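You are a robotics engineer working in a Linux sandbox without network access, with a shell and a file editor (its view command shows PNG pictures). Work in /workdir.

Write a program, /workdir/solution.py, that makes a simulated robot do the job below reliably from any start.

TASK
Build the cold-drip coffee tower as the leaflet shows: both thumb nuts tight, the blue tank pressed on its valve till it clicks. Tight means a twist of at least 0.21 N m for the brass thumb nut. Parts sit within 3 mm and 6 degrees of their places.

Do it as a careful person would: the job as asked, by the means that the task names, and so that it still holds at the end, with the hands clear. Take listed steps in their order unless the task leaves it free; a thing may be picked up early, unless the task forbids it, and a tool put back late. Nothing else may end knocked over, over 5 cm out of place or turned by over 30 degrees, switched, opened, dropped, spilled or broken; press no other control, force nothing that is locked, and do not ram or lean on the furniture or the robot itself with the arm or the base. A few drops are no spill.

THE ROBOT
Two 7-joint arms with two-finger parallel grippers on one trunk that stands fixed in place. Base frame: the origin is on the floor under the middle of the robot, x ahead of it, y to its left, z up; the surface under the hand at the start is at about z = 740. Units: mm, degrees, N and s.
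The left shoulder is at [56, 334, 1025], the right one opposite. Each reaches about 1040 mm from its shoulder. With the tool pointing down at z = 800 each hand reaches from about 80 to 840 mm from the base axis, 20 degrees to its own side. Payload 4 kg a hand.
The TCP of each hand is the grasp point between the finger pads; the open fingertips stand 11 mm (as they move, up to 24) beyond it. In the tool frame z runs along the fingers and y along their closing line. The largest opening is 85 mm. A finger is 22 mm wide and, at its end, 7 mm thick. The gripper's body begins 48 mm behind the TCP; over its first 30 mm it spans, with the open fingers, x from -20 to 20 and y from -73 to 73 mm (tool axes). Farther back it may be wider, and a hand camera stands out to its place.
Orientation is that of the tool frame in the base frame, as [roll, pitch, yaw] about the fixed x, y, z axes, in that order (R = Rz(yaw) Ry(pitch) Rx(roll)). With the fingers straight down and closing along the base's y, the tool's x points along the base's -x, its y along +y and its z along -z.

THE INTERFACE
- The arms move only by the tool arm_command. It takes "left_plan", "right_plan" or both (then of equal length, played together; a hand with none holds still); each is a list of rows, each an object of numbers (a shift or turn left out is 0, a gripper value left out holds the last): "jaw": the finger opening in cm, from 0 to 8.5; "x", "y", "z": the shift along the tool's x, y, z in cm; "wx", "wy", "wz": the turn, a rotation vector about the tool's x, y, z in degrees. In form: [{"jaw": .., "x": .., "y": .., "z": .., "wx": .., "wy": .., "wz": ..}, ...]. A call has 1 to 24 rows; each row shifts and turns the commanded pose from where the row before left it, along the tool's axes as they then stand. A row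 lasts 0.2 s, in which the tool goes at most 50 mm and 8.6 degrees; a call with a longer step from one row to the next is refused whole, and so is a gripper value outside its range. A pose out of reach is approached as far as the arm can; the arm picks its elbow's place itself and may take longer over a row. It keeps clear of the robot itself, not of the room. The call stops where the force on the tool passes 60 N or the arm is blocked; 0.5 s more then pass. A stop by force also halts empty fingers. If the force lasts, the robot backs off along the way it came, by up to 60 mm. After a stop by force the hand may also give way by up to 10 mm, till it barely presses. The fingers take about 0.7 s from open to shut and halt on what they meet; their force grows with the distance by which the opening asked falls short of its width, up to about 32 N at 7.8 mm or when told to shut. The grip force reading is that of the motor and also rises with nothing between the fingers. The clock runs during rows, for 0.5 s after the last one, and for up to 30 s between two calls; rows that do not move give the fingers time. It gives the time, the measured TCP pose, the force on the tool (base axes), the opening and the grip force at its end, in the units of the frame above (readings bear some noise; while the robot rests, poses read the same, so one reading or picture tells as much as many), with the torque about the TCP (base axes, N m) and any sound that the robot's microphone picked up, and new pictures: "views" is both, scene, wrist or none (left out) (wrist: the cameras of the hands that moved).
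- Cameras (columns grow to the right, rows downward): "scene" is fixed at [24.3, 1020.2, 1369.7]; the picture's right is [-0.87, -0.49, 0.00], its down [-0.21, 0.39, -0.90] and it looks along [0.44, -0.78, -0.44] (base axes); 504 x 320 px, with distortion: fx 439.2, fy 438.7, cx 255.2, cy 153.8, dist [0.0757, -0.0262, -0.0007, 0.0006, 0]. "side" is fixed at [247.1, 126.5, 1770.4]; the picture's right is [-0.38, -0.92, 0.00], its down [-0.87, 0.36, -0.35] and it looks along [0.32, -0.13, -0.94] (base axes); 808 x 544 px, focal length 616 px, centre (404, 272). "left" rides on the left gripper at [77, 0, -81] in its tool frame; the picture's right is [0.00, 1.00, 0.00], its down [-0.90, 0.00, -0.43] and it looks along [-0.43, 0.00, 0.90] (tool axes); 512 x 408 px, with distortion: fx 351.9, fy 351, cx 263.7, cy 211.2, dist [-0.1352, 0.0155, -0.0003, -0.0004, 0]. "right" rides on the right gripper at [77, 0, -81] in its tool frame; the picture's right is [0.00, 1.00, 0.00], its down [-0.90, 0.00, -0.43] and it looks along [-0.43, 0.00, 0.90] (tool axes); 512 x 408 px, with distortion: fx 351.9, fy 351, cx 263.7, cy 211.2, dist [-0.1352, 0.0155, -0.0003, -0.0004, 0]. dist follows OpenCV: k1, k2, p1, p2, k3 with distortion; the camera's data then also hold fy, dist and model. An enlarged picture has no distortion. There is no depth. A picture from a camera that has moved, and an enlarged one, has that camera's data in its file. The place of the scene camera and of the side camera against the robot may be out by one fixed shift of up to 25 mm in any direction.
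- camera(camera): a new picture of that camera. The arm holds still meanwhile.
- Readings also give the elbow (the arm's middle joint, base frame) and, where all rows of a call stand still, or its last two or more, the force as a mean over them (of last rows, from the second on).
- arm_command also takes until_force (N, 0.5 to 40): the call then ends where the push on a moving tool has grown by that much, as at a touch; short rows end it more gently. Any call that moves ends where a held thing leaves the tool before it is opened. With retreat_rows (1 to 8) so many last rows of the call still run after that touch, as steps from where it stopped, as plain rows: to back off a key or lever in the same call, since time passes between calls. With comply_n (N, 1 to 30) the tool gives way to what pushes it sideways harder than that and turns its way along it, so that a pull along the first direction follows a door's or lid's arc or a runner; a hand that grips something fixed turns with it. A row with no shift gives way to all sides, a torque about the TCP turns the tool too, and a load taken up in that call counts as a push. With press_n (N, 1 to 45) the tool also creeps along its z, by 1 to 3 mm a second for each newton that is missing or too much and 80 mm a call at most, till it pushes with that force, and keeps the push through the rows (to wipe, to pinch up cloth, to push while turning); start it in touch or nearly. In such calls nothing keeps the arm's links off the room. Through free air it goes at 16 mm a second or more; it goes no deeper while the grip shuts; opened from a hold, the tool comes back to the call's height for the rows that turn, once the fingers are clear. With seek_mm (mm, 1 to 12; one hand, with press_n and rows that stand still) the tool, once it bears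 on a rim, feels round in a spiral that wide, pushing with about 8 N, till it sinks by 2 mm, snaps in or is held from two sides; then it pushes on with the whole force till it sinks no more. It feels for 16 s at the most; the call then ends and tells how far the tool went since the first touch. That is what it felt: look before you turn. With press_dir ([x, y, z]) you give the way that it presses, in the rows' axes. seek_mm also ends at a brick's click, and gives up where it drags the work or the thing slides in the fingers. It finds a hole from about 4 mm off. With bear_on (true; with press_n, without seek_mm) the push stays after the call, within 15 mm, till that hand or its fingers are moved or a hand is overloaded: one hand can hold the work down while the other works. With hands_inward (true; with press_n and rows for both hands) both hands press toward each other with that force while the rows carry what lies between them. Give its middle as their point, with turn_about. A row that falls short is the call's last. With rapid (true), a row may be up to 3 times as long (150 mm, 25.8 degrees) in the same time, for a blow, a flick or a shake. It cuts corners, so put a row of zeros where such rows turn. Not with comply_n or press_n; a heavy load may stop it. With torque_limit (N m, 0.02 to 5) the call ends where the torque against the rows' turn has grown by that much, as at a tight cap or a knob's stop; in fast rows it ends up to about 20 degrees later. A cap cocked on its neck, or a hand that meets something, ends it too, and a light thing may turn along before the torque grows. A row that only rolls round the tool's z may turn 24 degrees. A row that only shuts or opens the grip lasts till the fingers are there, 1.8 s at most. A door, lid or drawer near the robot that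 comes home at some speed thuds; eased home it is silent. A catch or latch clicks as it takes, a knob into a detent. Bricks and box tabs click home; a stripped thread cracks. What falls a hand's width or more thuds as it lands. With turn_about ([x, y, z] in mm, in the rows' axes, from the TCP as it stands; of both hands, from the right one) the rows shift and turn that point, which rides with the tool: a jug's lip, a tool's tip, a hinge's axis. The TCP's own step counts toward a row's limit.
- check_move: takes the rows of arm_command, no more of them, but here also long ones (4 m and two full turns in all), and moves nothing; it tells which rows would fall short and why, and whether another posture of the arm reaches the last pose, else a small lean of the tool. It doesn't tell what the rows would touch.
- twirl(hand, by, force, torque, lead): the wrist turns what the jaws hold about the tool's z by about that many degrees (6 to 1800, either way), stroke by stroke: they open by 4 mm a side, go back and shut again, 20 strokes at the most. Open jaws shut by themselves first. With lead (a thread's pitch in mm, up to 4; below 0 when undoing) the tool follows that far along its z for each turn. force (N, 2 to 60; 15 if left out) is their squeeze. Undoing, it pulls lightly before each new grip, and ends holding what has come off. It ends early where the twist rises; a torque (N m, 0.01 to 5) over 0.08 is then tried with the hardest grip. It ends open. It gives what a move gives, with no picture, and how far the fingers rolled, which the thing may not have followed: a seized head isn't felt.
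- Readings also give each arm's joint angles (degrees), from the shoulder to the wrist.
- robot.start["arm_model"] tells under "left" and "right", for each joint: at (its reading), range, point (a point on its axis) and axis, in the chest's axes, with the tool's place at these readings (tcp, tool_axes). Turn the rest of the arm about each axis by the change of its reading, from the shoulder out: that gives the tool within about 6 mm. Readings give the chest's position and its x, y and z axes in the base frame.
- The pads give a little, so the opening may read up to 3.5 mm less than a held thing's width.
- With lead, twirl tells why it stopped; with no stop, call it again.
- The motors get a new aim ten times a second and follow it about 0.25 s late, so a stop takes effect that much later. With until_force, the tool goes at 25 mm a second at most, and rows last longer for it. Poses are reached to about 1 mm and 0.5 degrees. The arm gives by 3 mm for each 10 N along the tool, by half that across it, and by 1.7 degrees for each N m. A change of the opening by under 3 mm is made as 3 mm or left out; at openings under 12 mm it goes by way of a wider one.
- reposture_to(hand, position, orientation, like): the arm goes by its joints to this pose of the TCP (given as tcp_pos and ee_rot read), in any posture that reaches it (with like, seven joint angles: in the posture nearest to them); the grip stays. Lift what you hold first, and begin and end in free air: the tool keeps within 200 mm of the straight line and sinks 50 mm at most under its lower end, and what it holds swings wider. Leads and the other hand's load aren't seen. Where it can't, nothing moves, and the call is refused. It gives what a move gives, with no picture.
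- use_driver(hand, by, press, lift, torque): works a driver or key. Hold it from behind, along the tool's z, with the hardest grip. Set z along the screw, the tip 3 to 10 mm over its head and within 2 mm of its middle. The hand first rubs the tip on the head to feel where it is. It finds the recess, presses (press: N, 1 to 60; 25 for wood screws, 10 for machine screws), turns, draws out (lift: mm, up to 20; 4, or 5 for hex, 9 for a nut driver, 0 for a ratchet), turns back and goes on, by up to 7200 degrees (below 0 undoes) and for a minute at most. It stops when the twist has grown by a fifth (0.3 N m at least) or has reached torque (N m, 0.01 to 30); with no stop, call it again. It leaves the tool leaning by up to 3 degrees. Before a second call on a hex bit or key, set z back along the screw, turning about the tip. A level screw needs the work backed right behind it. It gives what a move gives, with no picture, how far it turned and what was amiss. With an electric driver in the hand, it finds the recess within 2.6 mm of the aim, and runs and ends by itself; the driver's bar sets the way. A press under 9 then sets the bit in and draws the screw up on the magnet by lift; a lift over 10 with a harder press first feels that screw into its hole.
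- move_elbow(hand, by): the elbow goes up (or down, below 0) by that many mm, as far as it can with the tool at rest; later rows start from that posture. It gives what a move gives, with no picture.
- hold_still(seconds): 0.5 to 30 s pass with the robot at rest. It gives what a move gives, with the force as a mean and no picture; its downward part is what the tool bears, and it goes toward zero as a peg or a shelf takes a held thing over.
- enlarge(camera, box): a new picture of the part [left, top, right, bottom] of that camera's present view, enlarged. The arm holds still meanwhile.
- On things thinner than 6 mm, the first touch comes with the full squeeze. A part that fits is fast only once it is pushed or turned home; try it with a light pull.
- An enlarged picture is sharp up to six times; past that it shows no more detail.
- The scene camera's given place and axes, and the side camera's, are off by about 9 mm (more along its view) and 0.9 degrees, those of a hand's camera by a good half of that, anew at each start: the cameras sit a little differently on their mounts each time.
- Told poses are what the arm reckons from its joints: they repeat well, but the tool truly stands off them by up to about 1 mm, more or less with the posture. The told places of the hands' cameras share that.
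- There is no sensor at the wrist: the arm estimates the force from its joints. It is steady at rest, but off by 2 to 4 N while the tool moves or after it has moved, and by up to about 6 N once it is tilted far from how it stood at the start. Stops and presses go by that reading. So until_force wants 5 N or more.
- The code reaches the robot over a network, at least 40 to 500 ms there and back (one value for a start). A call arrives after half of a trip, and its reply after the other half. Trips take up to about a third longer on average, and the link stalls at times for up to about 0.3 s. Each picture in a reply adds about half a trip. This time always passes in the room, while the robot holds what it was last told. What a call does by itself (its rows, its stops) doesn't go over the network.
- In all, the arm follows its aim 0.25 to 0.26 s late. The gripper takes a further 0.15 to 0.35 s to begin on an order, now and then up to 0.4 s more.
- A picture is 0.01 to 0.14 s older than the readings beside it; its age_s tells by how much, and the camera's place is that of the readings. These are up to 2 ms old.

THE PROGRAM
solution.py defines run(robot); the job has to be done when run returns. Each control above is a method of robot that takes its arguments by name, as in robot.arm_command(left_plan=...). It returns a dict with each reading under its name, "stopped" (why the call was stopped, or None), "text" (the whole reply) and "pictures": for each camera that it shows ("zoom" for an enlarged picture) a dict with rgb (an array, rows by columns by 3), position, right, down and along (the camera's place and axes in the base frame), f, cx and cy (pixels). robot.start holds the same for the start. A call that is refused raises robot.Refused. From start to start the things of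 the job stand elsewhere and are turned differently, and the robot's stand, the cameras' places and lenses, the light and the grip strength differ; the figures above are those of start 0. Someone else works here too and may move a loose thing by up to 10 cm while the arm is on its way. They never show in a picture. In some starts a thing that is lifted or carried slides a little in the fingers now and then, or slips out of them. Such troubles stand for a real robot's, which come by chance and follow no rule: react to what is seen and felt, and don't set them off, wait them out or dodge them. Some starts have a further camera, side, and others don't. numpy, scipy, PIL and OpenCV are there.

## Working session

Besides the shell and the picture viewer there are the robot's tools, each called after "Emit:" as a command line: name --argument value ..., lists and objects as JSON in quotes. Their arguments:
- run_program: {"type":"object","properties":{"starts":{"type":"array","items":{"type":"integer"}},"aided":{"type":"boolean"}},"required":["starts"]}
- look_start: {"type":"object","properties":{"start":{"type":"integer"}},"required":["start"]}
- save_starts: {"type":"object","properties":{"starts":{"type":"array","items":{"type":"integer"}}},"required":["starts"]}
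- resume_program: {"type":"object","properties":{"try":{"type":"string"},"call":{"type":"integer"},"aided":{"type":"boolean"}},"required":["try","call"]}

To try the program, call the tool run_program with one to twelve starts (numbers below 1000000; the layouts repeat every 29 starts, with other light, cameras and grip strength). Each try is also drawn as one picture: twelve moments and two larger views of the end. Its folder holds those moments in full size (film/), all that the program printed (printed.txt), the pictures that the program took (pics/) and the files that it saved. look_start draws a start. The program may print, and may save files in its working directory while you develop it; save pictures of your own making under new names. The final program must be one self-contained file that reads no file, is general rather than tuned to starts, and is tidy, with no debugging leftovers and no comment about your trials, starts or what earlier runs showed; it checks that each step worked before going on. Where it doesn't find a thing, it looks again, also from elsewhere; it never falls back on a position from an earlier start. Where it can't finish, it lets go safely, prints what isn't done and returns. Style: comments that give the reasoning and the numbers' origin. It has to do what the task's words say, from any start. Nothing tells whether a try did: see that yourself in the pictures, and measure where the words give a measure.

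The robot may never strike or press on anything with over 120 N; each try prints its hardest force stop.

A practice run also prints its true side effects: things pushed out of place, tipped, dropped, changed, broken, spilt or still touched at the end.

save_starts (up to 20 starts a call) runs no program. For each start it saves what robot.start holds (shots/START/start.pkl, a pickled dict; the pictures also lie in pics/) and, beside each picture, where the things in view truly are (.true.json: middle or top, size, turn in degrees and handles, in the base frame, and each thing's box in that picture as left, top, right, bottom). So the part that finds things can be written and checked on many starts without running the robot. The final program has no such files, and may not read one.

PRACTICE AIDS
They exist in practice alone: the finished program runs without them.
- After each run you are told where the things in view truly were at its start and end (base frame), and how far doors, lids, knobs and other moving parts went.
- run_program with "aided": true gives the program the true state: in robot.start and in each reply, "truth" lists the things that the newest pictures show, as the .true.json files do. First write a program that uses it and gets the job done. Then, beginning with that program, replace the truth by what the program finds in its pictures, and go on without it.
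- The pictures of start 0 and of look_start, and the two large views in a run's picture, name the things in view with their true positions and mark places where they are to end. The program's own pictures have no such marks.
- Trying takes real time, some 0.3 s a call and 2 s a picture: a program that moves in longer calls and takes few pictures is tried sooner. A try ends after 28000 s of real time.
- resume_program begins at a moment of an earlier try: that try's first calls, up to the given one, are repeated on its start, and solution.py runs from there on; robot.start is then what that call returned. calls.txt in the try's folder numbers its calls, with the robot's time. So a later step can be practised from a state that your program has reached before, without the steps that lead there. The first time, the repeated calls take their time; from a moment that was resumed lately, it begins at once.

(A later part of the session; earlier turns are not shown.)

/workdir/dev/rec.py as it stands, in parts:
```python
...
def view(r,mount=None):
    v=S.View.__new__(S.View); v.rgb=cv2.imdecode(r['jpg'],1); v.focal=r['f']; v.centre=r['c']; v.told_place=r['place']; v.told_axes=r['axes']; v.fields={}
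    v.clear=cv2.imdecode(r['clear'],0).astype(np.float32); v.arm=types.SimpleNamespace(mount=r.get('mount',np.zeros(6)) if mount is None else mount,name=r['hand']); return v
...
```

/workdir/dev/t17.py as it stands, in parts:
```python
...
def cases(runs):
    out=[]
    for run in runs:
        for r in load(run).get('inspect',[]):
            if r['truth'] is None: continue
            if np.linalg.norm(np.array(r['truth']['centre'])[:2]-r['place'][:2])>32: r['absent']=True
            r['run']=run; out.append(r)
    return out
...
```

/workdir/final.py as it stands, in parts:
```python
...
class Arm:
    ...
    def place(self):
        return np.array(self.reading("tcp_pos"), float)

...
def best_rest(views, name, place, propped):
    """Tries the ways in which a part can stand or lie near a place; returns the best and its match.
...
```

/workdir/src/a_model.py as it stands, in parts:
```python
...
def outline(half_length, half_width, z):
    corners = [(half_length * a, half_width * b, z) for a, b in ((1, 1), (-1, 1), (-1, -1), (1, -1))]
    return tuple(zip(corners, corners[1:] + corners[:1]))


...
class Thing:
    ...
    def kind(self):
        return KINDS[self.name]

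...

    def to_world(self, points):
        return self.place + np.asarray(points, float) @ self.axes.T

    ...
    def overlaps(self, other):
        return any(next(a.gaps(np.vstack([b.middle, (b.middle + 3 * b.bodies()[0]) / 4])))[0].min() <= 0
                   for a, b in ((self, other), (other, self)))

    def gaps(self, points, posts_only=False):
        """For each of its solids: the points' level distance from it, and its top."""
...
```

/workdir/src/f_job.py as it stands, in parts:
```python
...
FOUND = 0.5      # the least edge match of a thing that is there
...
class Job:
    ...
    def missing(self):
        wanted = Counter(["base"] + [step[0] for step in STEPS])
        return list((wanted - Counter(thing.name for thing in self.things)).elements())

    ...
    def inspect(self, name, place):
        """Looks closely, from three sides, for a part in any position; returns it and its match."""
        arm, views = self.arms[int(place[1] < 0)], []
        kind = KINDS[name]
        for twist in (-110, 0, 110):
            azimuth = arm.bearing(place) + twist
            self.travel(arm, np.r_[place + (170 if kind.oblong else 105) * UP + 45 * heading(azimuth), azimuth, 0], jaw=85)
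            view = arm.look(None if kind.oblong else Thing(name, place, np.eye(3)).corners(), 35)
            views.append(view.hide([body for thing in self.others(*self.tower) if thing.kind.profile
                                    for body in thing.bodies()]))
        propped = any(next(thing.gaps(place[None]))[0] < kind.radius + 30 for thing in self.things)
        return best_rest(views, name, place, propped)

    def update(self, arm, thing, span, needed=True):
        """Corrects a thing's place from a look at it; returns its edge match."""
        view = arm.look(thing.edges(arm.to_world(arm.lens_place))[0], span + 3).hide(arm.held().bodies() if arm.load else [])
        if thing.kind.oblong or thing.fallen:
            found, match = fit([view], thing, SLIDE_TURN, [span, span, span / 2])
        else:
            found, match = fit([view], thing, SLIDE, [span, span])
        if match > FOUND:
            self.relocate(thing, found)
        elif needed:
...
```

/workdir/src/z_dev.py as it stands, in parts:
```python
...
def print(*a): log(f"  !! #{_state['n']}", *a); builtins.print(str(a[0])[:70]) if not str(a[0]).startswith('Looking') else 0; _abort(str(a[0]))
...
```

```bash
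cd /workdir; cat src/z_dev.py; cat dev/lg.sh; grep -n -i -E "inspect|search|survey|drop" runs/031_start46/log.txt | cut -c1-220 | head -70
```

```text
# ---- development hooks
import os, pickle, builtins, inspect, time as _time
_LOG = open('log.txt', 'w') if os.path.exists('.link') else None
np.set_printoptions(precision=2, suppress=True, linewidth=220)
def log(*a): builtins.print(*a, file=_LOG, flush=True)
def print(*a): log(f"  !! #{_state['n']}", *a); builtins.print(str(a[0])[:70]) if not str(a[0]).startswith('Looking') else 0; _abort(str(a[0]))
def _abort(text):
    if text.startswith('Starting afresh') and globals().get('ABORT'): raise KeyboardInterrupt
REC = dict(fits=[], survey=[]); TRUTH = {}; _state = dict(n=0, match=0)
def _short(n): return {'dark shelf board': 'dark board', 'pale shelf board': 'pale board'}.get(n, n.split()[-1])
def _note(r):
    seen = {}
    for t in r.get('truth', []): seen.setdefault(_short(t['name']), []).append(t)
    for n, ts in seen.items():
        if n == 'nut' and len(ts) < 2:
            old = TRUTH.get(n, [])
            if len(old) == 2: old.sort(key=lambda o: np.linalg.norm(np.array(o['centre']) - ts[0]['centre'])); old[0] = ts[0]
            elif not old or np.linalg.norm(np.array(old[0]['centre']) - ts[0]['centre']) > 20: TRUTH[n] = old + ts
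        else: TRUTH[n] = ts
class Spy:
    def __init__(s, robot): s._r = robot; s.start = robot.start; s.Refused = robot.Refused; _note(robot.start)
    def __getattr__(s, name):
        def f(**k):
            r = getattr(s._r, name)(**k); _state['n'] += 1; _note(r)
            if 'time' in r: _state['t'] = r['time']
            extra = [l for l in r['text'].split('\n') if l and not l.startswith(('stops so far', 'left_', 'right_', 'time', 'chest', 'left joints', 'right joints'))]
            extra = [l for l in extra if not l.startswith('hardest press')]
            if name == 'move_elbow': extra.append(f"by {k['by']:.0f}")
            if name not in ('enlarge', 'camera') and (extra or r['stopped']):
                h = k.get('hand') or ('left' if 'left_plan' in k else 'right')
                log(f"      #{_state['n']} {name} {[e.replace('the force on the tool changed by as much as was asked', 'touch').split(';')[0] for e in extra]} F", r.get(h + '_contact_force'), r.get(h + '_moment'), r.get(h + '_tcp_pos'), r.get(h + '_width'), r.get(h + '_joint angles') if name == 'twirl' else '')
            return r
        return f
def _err(thing):
    if thing.name == 'post' and 'base' in TRUTH:
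        t = TRUTH['base'][0]; ts = [dict(t, centre=np.array(t['centre']) + x * heading(t['yaw'])) for x in (-70, 70)]
    else: ts = TRUTH.get(thing.name, [])
    if not ts: return None, None
    c = thing.to_world(UP * thing.kind.top / 2)
    t = min(ts, key=lambda t: np.linalg.norm(t['centre'] - c))
    return c - t['centre'], t
def _true(thing):
    e, t = _err(thing)
    return '' if t is None else f"err {e.round(1)} tilt {t['tilt']}" + (f" dyaw {wrap(2 * (thing.yaw - t['yaw'])) / 2:.1f}" if thing.kind.oblong else '')
def _pack(v): return dict(n=_state['n'], jpg=cv2.imencode('.jpg', v.rgb, [cv2.IMWRITE_JPEG_QUALITY, 97])[1], f=v.focal, c=v.centre, place=v.told_place, axes=v.told_axes, mount=v.arm.mount.copy(), clear=cv2.imencode('.png', v.clear.astype(np.uint8))[1], hand=v.arm.name)
_fit = fit
def fit(views, thing, twists, spans, *a, **k):
    found, match = _fit(views, thing, twists, spans, *a, **k); self = views[0]
    if len(views) > 1 or a or k: return found, match
    fr = inspect.currentframe(); who = []
    while fr.f_back and len(who) < 5:
        fr = fr.f_back
        if fr.f_code.co_name != 'g': who.append(fr.f_code.co_name)
    if 'examine' not in who and 'best_rest' not in who and ('solve_mount' not in who or spans[0] == 1):
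        ang = Rotation.from_matrix(found.axes @ thing.axes.T).as_rotvec(degrees=True)
        if who[0] not in ('solve_mount', 'check_hold', 'grip') and 'solve_mount' not in who: log(f"    #{_state['n']} fit {thing.name} {who[1] if who[0] == 'update' else who[0]} m={match:.2f} d={(found.place - thing.place).round(1)}" + (f" a={ang[2]:.2f}" if thing.kind.oblong else '') + f" {_true(found)}")
        _state['match'] = match
        REC['fits'].append(dict(_pack(self), who=who, name=thing.name, guess=(thing.place, thing.axes), found=(found.place, found.axes), match=match, twists=twists, spans=spans,
            tool=(self.arm.place, self.arm.axes), opening=self.arm.opening, truth=pickle.loads(pickle.dumps(TRUTH.get(thing.name if thing.name != 'post' else 'base')))))
    return found, match
def _wrap(cls, name, after=None, before=None):
    f = getattr(cls, name)
    def g(self, *a, **k):
        if before: before(self, *a, **k)
        r = f(self, *a, **k)
        if after: after(self, r, *a, **k)
        return r
    setattr(cls, name, g)
_wrap(Job, 'install', before=lambda s, *a: log(f"== #{_state['n']} t={_state.get('t')} install", a))
_wrap(Job, 'plan', after=lambda s, m, part, seat, *a: m.arm and log(f"  SHUNT {part.name} {m.arm.name} {m.start.round()} -> {m.end.round()} jaw {m.opening:.0f} cost {m.cost:.1f}") if isinstance(m, Shunt) else m.arm and log(f"  plan {part.name} at {part.place[:2].round()} {m.arm.name} pitch {m.pitch} az {m.azimuth:.0f}->{m.end_azimuth:.0f} cost {m.cost:.1f}", '' if m.goal is seat else f'RELAY {m.goal.place[:2].round()} tilt {part.tilt:.0f}->{m.goal.tilt:.0f}'))
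_wrap(Job, 'lower', after=lambda s, r, arm, pose, lead: log(f"  #{_state['n']} lower short {r:.1f} lateral {(arm.place[:2] - pose[:2]).round(1)} F {arm.reading('contact_force')}"))
def _route(s, r, arm, goal, jaw=None):
    j = np.array(arm.reading('joint angles')); d = j - posture(arm.side, arm.pose)[0]; e = arm.pose - goal; e[3] = wrap(e[3])
    if abs(e[[0, 1, 3, 4]]).max() > 4 or abs(d[[4, 5, 6]]).max() > 35: log(f"    #{_state['n']} route {arm.name} miss {e.round()} joints {j.round()} off {d.round()}")
_wrap(Job, 'route', after=_route)
_wrap(Arm, 'settle', after=lambda s, r, pose: (np.hypot(*(s.place - pose[:3])[:2]) > 0.3) and log(f"    #{_state['n']} settle left {s.place - pose[:3]}"))
_wrap(Arm, 'seek', before=lambda s: _state.update(p=s.place), after=lambda s, r: log('  seek moved', s.place - _state['p'], s.readings['text'].split(chr(10))[0][:200], s.readings['stopped']))
_wrap(Arm, 'reposture', before=lambda s, pose: log(f"    #{_state['n']} reposture {s.name} elbow off", (s.reading('elbow') - posture(s.side, s.pose)[2]).round()))
def _h0(s, arm): _state['hold'] = arm.hold
def _h1(s, r, arm):
    p, a = _state.pop('hold'); log(f"    #{_state['n']} hold {arm.load.name} m={_state['match']:.2f}/{arm.match:.2f} d={(arm.hold[0] - p).round(1)} a={Rotation.from_matrix(arm.hold[1] @ a.T).as_rotvec(degrees=True).round(1)} {_true(arm.held())}")
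_wrap(Job, 'check_hold', before=_h0, after=_h1)
_wrap(Job, 'plan_drag', after=lambda s, r: log('  drag', s.base.place.round(), round(s.base.yaw), '->', r[2][-1].place.round(), round(r[2][-1].yaw), r[0].arm.name, r[0].pitch, round(r[0].azimuth), [t.name for t in r[3]]))
_wrap(Job, 'drag_base', after=lambda s, r, *a: log('  dragged to', s.base.place.round(), round(s.base.yaw)))
def _look(s, v, points=None, margin=0):
    if points is None: REC['survey'].append(dict(_pack(v), truth=pickle.loads(pickle.dumps(TRUTH))))
_wrap(Arm, 'look', after=_look)
def _surv(s, r, *a):
    es = [(t.name, np.linalg.norm(_err(t)[0]).round(1)) for t in s.others(*s.tower) if t.name != 'leaflet' and _err(t)[1]]
    log(f"  survey #{_state['n']} worst", sorted(es, key=lambda e: -e[1])[:2], 'tube', [t.place[:2].round() for t in s.things if t.name == 'tube']); log('  base', _true(s.base)); REC.setdefault('truth', pickle.loads(pickle.dumps(TRUTH)))
    REC.setdefault('maps', []).append((_state['n'], [(t.name, t.place, t.axes) for t in s.things])); REC.setdefault('states', []).append((_state['n'], [dict(vars(t), built=t in s.tower) for t in s.things], s.area))
def _odd(): return {k: [(t['centre'], t['tilt']) for t in v if t['tilt'] > 3 or 3 < t['foot_top_z'][0] - TABLE < 70] for k, v in TRUTH.items() if k != 'carafe' or v[0]['centre'][2] != 792 if any(t['tilt'] > 3 or 3 < t['foot_top_z'][0] - TABLE < 70 for t in v)}
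_sv = Job.survey
def survey(self, *a):
    try: _sv(self, *a)
    finally:
        if _odd(): log('  TRUTH odd', _odd())
Job.survey = survey
_wrap(Job, 'survey', after=_surv)
_br = best_rest
def best_rest(views, name, place, propped):
    t0 = _time.process_time(); t, m = _br(views, name, place, propped); log(f"  #{_state['n']} inspect {name} at {place.round()} {_time.process_time() - t0:.0f}s m={m:.2f} tilt {t.tilt:.0f} low {t.corners()[:, 2].min() - TABLE:.1f} {_true(t)}")
    REC.setdefault('inspect', []).append(dict(n=_state['n'], name=name, place=place, views=[_pack(v) for v in views], truth=_err(t)[1])); return t, m
_sm = solve_mount
def solve_mount(arm, mark, views):
    ok = _sm(arm, mark, views)
    d = np.array([_fit([v], mark, np.eye(6)[:3], [1, 1, 1])[0].place - mark.place for v in views])
    log(f"  mount {arm.name} {ok} on {mark.name} {arm.mount} rms {np.sqrt((d ** 2).mean(0))} {_true(mark)}"); return ok
_run = run
def run(robot):
    try: _run(Spy(robot))
    except KeyboardInterrupt: pass
    except Exception:
        import traceback; log('\n'.join(l for l in traceback.format_exc().split('\n') if not l.startswith('    ') and ' in g' not in l)[-700:]); builtins.print(traceback.format_exc().strip().split('\n')[-1][:200])
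    log('end', _state['n'], _state['t'], {k: [(t['centre'], t['tilt']) for t in v] for k, v in TRUTH.items() if any(t['tilt'] > 2 for t in v)}); pickle.dump(REC, open('rec.pkl', 'wb'))
#!/bin/bash
# short digest of the logs of a run; misses of a search are only counted
for d in /workdir/runs/$1*; do echo "#### $(basename $d)"; grep -E "!!|dragged|inspect|== DROP|SHUNT|TRUTH|tilt [1-9][0-9]*->|Error|^end|False|leant|seek moved|blocked|passed its limit" $d/log.txt | grep -v "!!.*The tower stands" | sed 's/the [a-z]* arm stopped on its way\( up\)\?: stopped in row [0-9]* ([a-z ]*): the held thing left the tool.*/SLIP/; /on its way\( up\)\?: the held thing left/d; s/Looking again: //; s/ arm_command//; s/ F \[[^]]*\] \[[^]]*\]//; s/ time: .*//; s/\.0\b//g; s/\. / /g; s/\.\]/]/g; s/  */ /g; s/ 740\]/]/; s/ [0-9]*s m=/ m=/; s/inspect/ins/; s/ row [0-9]* at//; s/ low -\?0\(\.[0-9]\)\? / /' | awk '/ ins .* m=0\.[0-4]/{k++; next} {if(k){printf " (%d misses)\n",k; k=0} print}' | grep -vE "ins .* tilt [0-3] .* tilt 0( dyaw.*)?$" | uniq -f2 | cut -c1-${2:-130} | head -${3:-45}; done
3:  survey #23 worst [('nut', np.float64(6.8)), ('lid', np.float64(4.2))] tube [array([ 452., -282.])]
8:  survey #83 worst [('spreader', np.float64(1.7)), ('cup', np.float64(1.4))] tube [array([ 450., -279.])]
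14:== DROP tank #98 row 4 at [ 465. -110.   80.]
21:  #151 inspect tank at [492. -44. 740.] 24s m=1.40 tilt 89 low 0.1 err [ 0.7  0.6 -0.1] tilt 90
23:  survey #151 worst [('carafe', np.float64(1.6)), ('spreader', np.float64(1.5))] tube [array([ 449., -280.])]
35:  #181 inspect tank at [480.  40. 740.] 5s m=1.63 tilt 180 low -1.1 err [-1.4 -1.3 -1. ] tilt 180
44:  #218 inspect tank at [426.  25. 740.] 5s m=1.64 tilt 180 low -0.9 err [-1.  -1.4 -0.8] tilt 180
46:  survey #218 worst [('tank', np.float64(1.9)), ('spreader', np.float64(1.7))] tube [array([ 450., -279.])]
51:  #254 inspect tank at [426.  25. 740.] 5s m=1.56 tilt 180 low -1.3 err [-1.2 -1.4 -1.2] tilt 180
53:  survey #254 worst [('tank', np.float64(2.2)), ('cup', np.float64(1.4))] tube [array([ 450., -279.])]
61:== DROP carafe #270 row 3 at [635. 131. 135.]
67:  #327 inspect carafe at [412.  32. 740.] 42s m=1.06 tilt 180 low 6.4 err [-304.1  -72.5    7.5] tilt 90
70:  #335 inspect tank at [426.  25. 740.] 6s m=1.79 tilt 0 low -0.6 err [-1.2 -1.5 -0.5] tilt 180
72:  survey #335 worst [('carafe', np.float64(312.7)), ('tank', np.float64(1.9))] tube [array([ 449., -280.])]
88:  #375 inspect carafe at [ 620. -280.  740.] 40s m=0.70 tilt 90 low 0.2 err [-121.8 -385.8   -0. ] tilt 90
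102:  #413 inspect carafe at [ 680. -260.  740.] 40s m=1.02 tilt 180 low 7.5 err [ -49.5 -359.     8.6] tilt 90
115:  #456 inspect carafe at [ 660. -260.  740.] 9s m=0.79 tilt 90 low 0.1 err [ -71.2 -363.2   -0.2] tilt 90
128:  #495 inspect carafe at [ 660. -260.  740.] 7s m=0.73 tilt 179 low -0.7 err [ -69.7 -353.6    0.6] tilt 90
141:  #531 inspect carafe at [ 660. -260.  740.] 8s m=0.81 tilt 90 low 0.1 err [ -71.9 -355.9   -0.1] tilt 90
156:  #565 inspect carafe at [ 660. -260.  740.] 7s m=0.72 tilt 0 low -1.1 err [ -70.7 -355.6    0. ] tilt 90
165:  #623 inspect carafe at [724.  88. 740.] 8s m=1.19 tilt 90 low -0.3 err [-1.1 -1.  -0.6] tilt 90
166:  #630 inspect tank at [ 659. -258.  740.] 4s m=1.49 tilt 0 low 0.3 err [-0.5  0.2  0.4] tilt 0
168:  survey #630 worst [('carafe', np.float64(1.6)), ('valve', np.float64(1.4))] tube [array([ 449., -280.])]
180:  #667 inspect carafe at [500. 420. 740.] 9s m=1.37 tilt 90 low -0.8 err [-0.4 -1.5 -0.1] tilt 90
193:  #702 inspect carafe at [540. 400. 740.] 7s m=1.33 tilt 0 low 0.1 err [-1.1 -1.   0.2] tilt 0
210:== DROP funnel #750 row 2 at [598. 131. 165.]
213:  #777 inspect funnel at [593. 134. 740.] 6s m=1.93 tilt 0 low -0.3 err [-0.8 -1.  -0.3] tilt 0
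214:  survey #777 worst [('funnel', np.float64(1.3)), ('spreader', np.float64(1.2))] tube [array([ 450., -279.])]
241:== DROP cup #847 row 0 at [633. 315.  80.]
246:  #900 inspect cup at [628. 380. 740.] 9s m=1.57 tilt 76 low -0.2 err [-0.6 -1.2  0.4] tilt 76
248:  survey #900 worst [('cup', np.float64(1.4)), ('nut', np.float64(1.2))] tube [array([ 449., -280.])]
263:  #939 inspect cup at [580. 360. 740.] 9s m=1.41 tilt 0 low 0.1 err [-0.8 -1.   0.2] tilt 0
280:== DROP filter #984 row 2 at [454. 478.  57.]
282:  #1009 inspect filter at [449. 484. 740.] 6s m=1.12 tilt 1 low 0.2 err [-0.6 -0.8  0.4] tilt 0
283:  survey #1009 worst [('spreader', np.float64(1.6)), ('filter', np.float64(1.3))] tube [array([ 450., -279.])]
354:  #1209 inspect nut at [ 745. -257.  740.] 3s m=1.44 tilt 1 low 0.2 err [ 0.2 -0.2  0.3] tilt 0
355:  survey #1209 worst [('valve', np.float64(1.0)), ('tank', np.float64(0.9))] tube [array([ 450., -279.])]
422:== DROP lid #1391 row 1 at [ 665. -157.  147.]
425:  #1418 inspect lid at [ 673. -175.  740.] 10s m=1.59 tilt 0 low 0.3 err [-0.5  0.   0.3] tilt 0
426:  survey #1418 worst [('base', np.float64(1.1)), ('lid', np.float64(0.5))] tube [array([ 450., -279.])]
```

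```bash
cd /workdir; cat dev/t17.py; cat dev/x_drop.py; cat dev/rec.py
```

```text
# benchmark of best_rest on the recorded inspections
from rec import *
import sys,time,os
from multiprocessing import Pool
def cases(runs):
    out=[]
    for run in runs:
        for r in load(run).get('inspect',[]):
            if r['truth'] is None: continue
            if np.linalg.norm(np.array(r['truth']['centre'])[:2]-r['place'][:2])>32: r['absent']=True
            r['run']=run; out.append(r)
    return out
RUNS=[os.path.basename(d) for d in sorted(glob.glob('/workdir/runs/0[2-9]*')) if os.path.basename(d)>os.environ.get('FROM','027') and os.path.exists(d+'/rec.pkl')]
def one(r):
    t0=time.time(); vs=[view(v) for v in r['views']]
    t,m=S.best_rest(vs,r['name'],r['place'],r['run']=='027_start36'); tr=r['truth']
    e=np.linalg.norm(t.middle-tr['centre']); d=None
    if 'label' in r and 20<tr['tilt']<160: d=float(np.degrees(np.arccos(np.clip(r['label'][1][:,2]@t.axes[:,2],-1,1))))
    return dict(run=r['run'],n=r['n'],name=r['name'],true=tr['tilt'],tilt=t.tilt,e=e,d=d,m=m,t=time.time()-t0,absent=r.get('absent'),low=t.corners()[:,2].min()-740,pose=(t.place,t.axes))
if __name__=='__main__':
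    cs=cases(RUNS); names=sys.argv[1:]
    if names: cs=[c for c in cs if c['name'] in names]
    # drop repeats of easy upright cases
    seen={}; keep=[]
    for c in cs:
        k=(c['run'],c['name'],c['truth']['tilt'],c.get('absent')); seen[k]=seen.get(k,0)+1
        if seen[k]<=(1 if c['truth']['tilt']==0 or c.get('absent') else 4) and not (c['run'][:3]=='029' and c['name']=='filter'): keep.append(c)
    with Pool(2) as p: res=p.map(one,keep,1)
    pickle.dump(res,open('/tmp/t17.pkl','wb'))
    bad=[r for r in res if not r['absent'] and (abs(r['true']-r['tilt'])>8 or r['e']>3.5 or (r['d'] or 0)>15 or r['m']<0.5)]
    for r in bad: print(r['run'][4:],r['n'],r['name'],'true',r['true'],f"got {r['tilt']:.0f} e {r['e']:.1f} d {r['d'] and round(r['d'])} m {r['m']:.2f} low {r['low']:.1f}")
    if names: print([(r['run'][4:],r['n'],r['name'],r['true'],round(r['tilt']),round(float(r['m']),2),round(r['t'])) for r in res if not r['absent'] and r['true']>3])
    print('absent',sorted([(round(float(r['m']),2),r['name']) for r in res if r['absent']])[-5:])
    print(len(bad),'of',len(res),'time',np.mean([r['t'] for r in res]).round(1))
    for n in sorted({r['name'] for r in res}): print(n,'min m',min([round(float(r['m']),2) for r in res if r['name']==n and not r['absent'] and r not in bad],default=None),end='; ')
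# lets parts fall on their way, to try the recovery
_rng = np.random.default_rng(); _dropped = Counter(); _state['fuse'] = None
DROPS = dict(carafe=1, funnel=1, cup=1, filter=1, spreader=1, nut=2, valve=1, tank=1, lid=1, **{'dark board': 1, 'pale board': 1})
DROPS = {k: v for k, v in DROPS.items() if _rng.random() < 0.6}
_note_hold = Arm.note_hold
def note_hold(self, thing):
    _note_hold(self, thing)
    if inspect.currentframe().f_back.f_back.f_code.co_name == 'grip':
        _state['fuse'] = None
        if _dropped[thing.name] < DROPS.get(thing.name, 0) and not thing.astray: _state['fuse'] = int(_rng.integers(2, 13))
Arm.note_hold = note_hold
_play = Arm.play
def play(self, frames, jaw=None, **o):
    if _state['fuse'] is None or not self.load: return _play(self, frames, jaw, **o)
    if o or jaw is not None: _state['fuse'] = None; return _play(self, frames, jaw, **o)
    k = _state['fuse']
    if k >= len(frames) - 2: _state['fuse'] = max(0, k - len(frames)); return _play(self, frames, jaw, **o)
    rows = []
    for (p, a), (q, b) in zip(frames[:k + 4], frames[1:k + 4]):
        rows.append(dict(zip(("x", "y", "z", "wx", "wy", "wz"), map(float, [*((q - p) @ a / 10), *Rotation.from_matrix(a.T @ b).as_rotvec(degrees=True)]))))
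    rows[k]['jaw'] = (self.opening + 5) / 10
    _state['fuse'] = None; _dropped[self.load.name] += 1
    self.call('arm_command', **{f'{self.name}_plan': rows[:24]}); h = self.held(); self.robot.hold_still(seconds=1); self.set_jaw(max(0, self.load.width - 12))
    log(f"== DROP {h.name} #{_state['n']} row {k} at {(h.place - TABLE * UP).round()}")
    return 'the held thing left the tool'
Arm.play = play
ABORT = True
import pickle,sys,glob,types,numpy as np,cv2
sys.path.insert(0,'/workdir')
import importlib, final as S
np.set_printoptions(precision=2,suppress=True,linewidth=220)
def load(run): return pickle.load(open(glob.glob(f'/workdir/runs/{run}/rec.pkl')[0],'rb'))
def view(r,mount=None):
    v=S.View.__new__(S.View); v.rgb=cv2.imdecode(r['jpg'],1); v.focal=r['f']; v.centre=r['c']; v.told_place=r['place']; v.told_axes=r['axes']; v.fields={}
    v.clear=cv2.imdecode(r['clear'],0).astype(np.float32); v.arm=types.SimpleNamespace(mount=r.get('mount',np.zeros(6)) if mount is None else mount,name=r['hand']); return v
def draw(v,things,text=''):
    im=(v.rgb*(0.6+0.4*v.clear[...,None])).astype(np.uint8)[...,::-1].copy()
    for t in things:
        for u in v.project(t.edges(v.eye)[0]):
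            if abs(u).max()<3000: cv2.circle(im,tuple((u*8).round().astype(int)),8,(0,255,0),-1,cv2.LINE_AA,3)
    cv2.putText(im,text,(4,18),0,0.55,(0,0,255),2); return im
def sheet(ims,cols=4,scale=1,out='/workdir/pics/a.png'):
    ims=ims+[0*ims[0]]*(-len(ims)%cols)
    cv2.imwrite(out,cv2.resize(np.vstack([np.hstack(ims[i:i+cols]) for i in range(0,len(ims),cols)]),None,fx=scale,fy=scale,interpolation=cv2.INTER_AREA))
if __name__=='__main__':
    ims=[]
    for a in sys.argv[1:]:
        run,ns=a.split(':'); R=load(run)
        for n in ns.split(','):
            r=[r for r in R['fits'] if r['n']==int(n)][-1]
            ims.append(draw(view(r),[S.Thing(r['name'],*r['found'])],f"{run} #{n} {r['match']:.2f}"))
    sheet(ims,4,0.9)
```

```bash
cd /workdir; cp -r src /tmp/src_031; python3 - <<'EOF'
import re
p='src/f_job.py'; s=open(p).read()
old="""        propped = any(next(thing.gaps(place[None]))[0] < kind.radius + 30 for thing in self.things)
        return best_rest(views, name, place, propped)
"""
new="""        propped = any(next(thing.gaps(place[None]))[0] < kind.radius + 30 for thing in self.things)
        part, match = best_rest(views, name, place, propped)
        # Carafe and tank, or funnel and spreader, have nearly one outline. The sight is void
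        # if such a twin is known to be there, or if another missing part fits it better.
        if any(part.is_twin(thing) for thing in self.things):
            return part, 0.0
        for other in sorted(set(self.missing()) - {name}) if match > FOUND else []:
            rival, rival_match = best_rest(views, other, place, propped)
            if rival_match > match and rival.overlaps(part):
                return part, 0.0
        return part, match
"""
assert old in s; s=s.replace(old,new); open(p,'w').write(s)
p='src/a_model.py'; s=open(p).read()
old="""    def to_world(self, points):
        return self.place + np.asarray"""
new="""    def is_twin(self, other):
        \"\"\"Whether another thing of about its size takes up the same room.\"\"\"
        return abs(self.kind.radius - other.kind.radius) < 3 and np.linalg.norm(self.middle - other.middle) < 10

    def to_world(self, points):
        return self.place + np.asarray"""
assert old in s; s=s.replace(old,new); open(p,'w').write(s)
EOF
./mk.sh
cat > dev/t22.py <<'EOF'
# rivals: every inspection with a part present, fitted with the other kinds too
from rec import *
import t17,sys,os
from multiprocessing import Pool
GROUPS=[('carafe','tank','cup'),('funnel','spreader','lid'),('filter','valve','nut')]
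def one(r):
    vs=[view(v) for v in r['views']]; out=[]
    for n in next(g for g in GROUPS if r['name'] in g):
        t,m=S.best_rest(vs,n,r['place'],False); out.append((n,round(float(m),2),round(t.tilt)))
    return r['run'][:3]+r['run'][9:],r['n'],r['name'],r['truth']['tilt'],r.get('absent'),out
if __name__=='__main__':
    seen={}; keep=[]
    for c in t17.cases(t17.RUNS):
        if 'board' in c['name']: continue
        k=(c['name'],round(c['truth']['tilt']/10)); 
        if c.get('absent') and not (c['run']=='031_start46' and c['n'] in (327,375,413,456,495,565)): continue
        seen[k]=seen.get(k,0)+1
        if seen[k]<=1 or c.get('absent'): keep.append(c)
    print(len(keep),flush=True)
    with Pool(2) as p:
        for r in p.imap(one,keep): print(*r,flush=True)
EOF
cd dev; OMP_NUM_THREADS=1 FROM=029 timeout 560 python3 t22.py
```

```text
24
02933 152 carafe 90 None [('carafe', 1.03, 90), ('tank', 0.66, 91), ('cup', 0.49, 89)]
02933 227 carafe 0 None [('carafe', 1.29, 0), ('tank', 0.55, 179), ('cup', 0.56, 176)]
02933 472 filter 0 None [('filter', 1.07, 0), ('valve', 0.52, 4), ('nut', 0.33, 90)]
02933 562 filter 115 None [('filter', 0.33, 110), ('valve', 0.24, 178), ('nut', 0.31, 3)]
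02944 328 filter 107 None [('filter', 0.27, 178), ('valve', 0.28, 125), ('nut', 0.27, 5)]
02945 91 tank 0 None [('carafe', 0.81, 180), ('tank', 1.6, 0), ('cup', 0.36, 1)]
02945 272 funnel 5 None [('funnel', 2.04, 4), ('spreader', 1.61, 5), ('lid', 1.26, 175)]
03036 586 spreader 0 None [('funnel', 1.48, 2), ('spreader', 2.04, 0), ('lid', 0.91, 4)]
03044 364 cup 76 None [('carafe', 0.26, 92), ('tank', 0.26, 91), ('cup', 1.24, 75)]
03044 397 cup 0 None [('carafe', 0.27, 89), ('tank', 0.32, 92), ('cup', 1.5, 0)]
03044 870 valve 0 None [('filter', 0.47, 9), ('valve', 1.16, 1), ('nut', 0.32, 87)]
03044 1023 lid 0 None [('funnel', 0.63, 1), ('spreader', 0.5, 177), ('lid', 1.21, 0)]
03045 489 nut 0 None [('filter', 0.23, 108), ('valve', 0.19, 129), ('nut', 1.57, 0)]
03045 556 nut 90 None [('filter', 0.18, 177), ('valve', 0.2, 180), ('nut', 1.04, 90)]
03133 773 nut 180 None [('filter', 0.36, 107), ('valve', 0.26, 129), ('nut', 1.22, 179)]
03133 1193 tank 90 None [('carafe', 0.24, 92), ('tank', 0.23, 87), ('cup', 0.39, 73)]
03146 181 tank 180 None [('carafe', 0.79, 179), ('tank', 1.59, 180), ('cup', 0.45, 1)]
03146 327 carafe 90 True [('carafe', 0.69, 0), ('tank', 1.52, 180), ('cup', 0.41, 0)]
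03146 375 carafe 90 True [('carafe', 0.68, 90), ('tank', 1.19, 89), ('cup', 0.41, 91)]
03146 413 carafe 90 True [('carafe', 0.69, 0), ('tank', 1.56, 0), ('cup', 0.36, 1)]
03146 456 carafe 90 True [('carafe', 0.77, 90), ('tank', 1.47, 89), ('cup', 0.45, 90)]
03146 495 carafe 90 True [('carafe', 0.71, 179), ('tank', 1.61, 180), ('cup', 0.35, 0)]
03146 565 carafe 90 True [('carafe', 0.69, 179), ('tank', 1.42, 0), ('cup', 0.35, 1)]
03148 829 valve 56 None [('filter', 0.39, 12), ('valve', 1.28, 57), ('nut', 0.46, 95)]
```

```bash
cd /workdir; for f in src/[a-y]_*.py; do awk -v f=$f 'length>120{print f":"FNR": "length": "$0}' $f; done; python3 -m pyflakes final.py 2>&1 | head; python3 -m pycodestyle --version
```

```text
src/a_model.py:385: 122:     return np.vstack([grid([-half, 0, half], side * spaced(low, min(high, 75), 9), [z]) for z, half, low, high in layers])
src/b_vision.py:156: 126:                 sights.append((view, view.project(found.to_world(middle)), np.linalg.norm(found.to_world(middle) - view.eye)))
src/d_plan.py:118: 122:     return [standing("base", place, yaw) for place, yaw in zip(base.place + trail + half_length * (ways - ways[0]), yaws)]
src/e_find.py:87: 125:         found, match = fit(sorted(views, key=lambda view: -view.shows(guess.footing()))[:3], guess, SLIDE_TURN, [40, 40, 20])
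src/e_find.py:107: 122:         votes = votes + weight * view.sample(np.sqrt(abs(edges[..., 2] - np.hypot(edges[..., 0], edges[..., 1]))), pixels)
src/f_job.py:108: 121:                 np.linspace(ends[0], upright[0], 10), np.linspace(*upright, 20), np.linspace(upright[1], ends[1], 10)]).T
src/f_job.py:163: 133:             spots = [spot for spot in odd_spots(views, self.things, 16) if self.inset(spot[None]) > (-150 if spot[0] > 450 else -60)]
src/f_job.py:192: 123:             self.travel(arm, np.r_[place + (170 if kind.oblong else 105) * UP + 45 * heading(azimuth), azimuth, 0], jaw=85)
src/f_job.py:210: 125:         view = arm.look(thing.edges(arm.to_world(arm.lens_place))[0], span + 3).hide(arm.held().bodies() if arm.load else [])
src/f_job.py:304: 129:                     poses = np.c_[spots[:, :2], np.full(len(spots), TABLE + 120), arm.bearing(spots), np.full(len(spots), pitch)]
src/f_job.py:321: 128:         goals = [lying(part.name, spot, azimuth, tilt) for spot in spread_out(spots, score, 8) for azimuth in range(0, 360, 30)]
src/f_job.py:471: 121:             if short < 2 or "blocked" in str(stopped) or (before - arm.place[2] < 1 and (short > lead - 3 or force > 7)):
src/f_job.py:542: 122:             hints += [move.goal.place - THREAD * UP * (move.goal.name == "nut")] if move.goal and move.goal.astray else []
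src/f_job.py:543: 122:             self.things, arm.load = self.things if part in self.tower or part and part.astray else self.others(part), None
src/f_job.py:727: 127:                 move = self.plan_rescue(part) if part.astray else self.plan_relay(part, self.rate_picks(part), keep_off=stages)
src/f_job.py:747: 121:             self.area = ConvexHull(np.vstack([t.footing()[:, :2] for t in self.things if t.name != "leaflet"])).equations
src/f_job.py:784: 123:     print(f"Not done: {', '.join(left)}." if left else "The tower stands, with both nuts tight and the tank clicked home.")
python3.13: No module named pyflakes
python3.13: No module named pycodestyle
```

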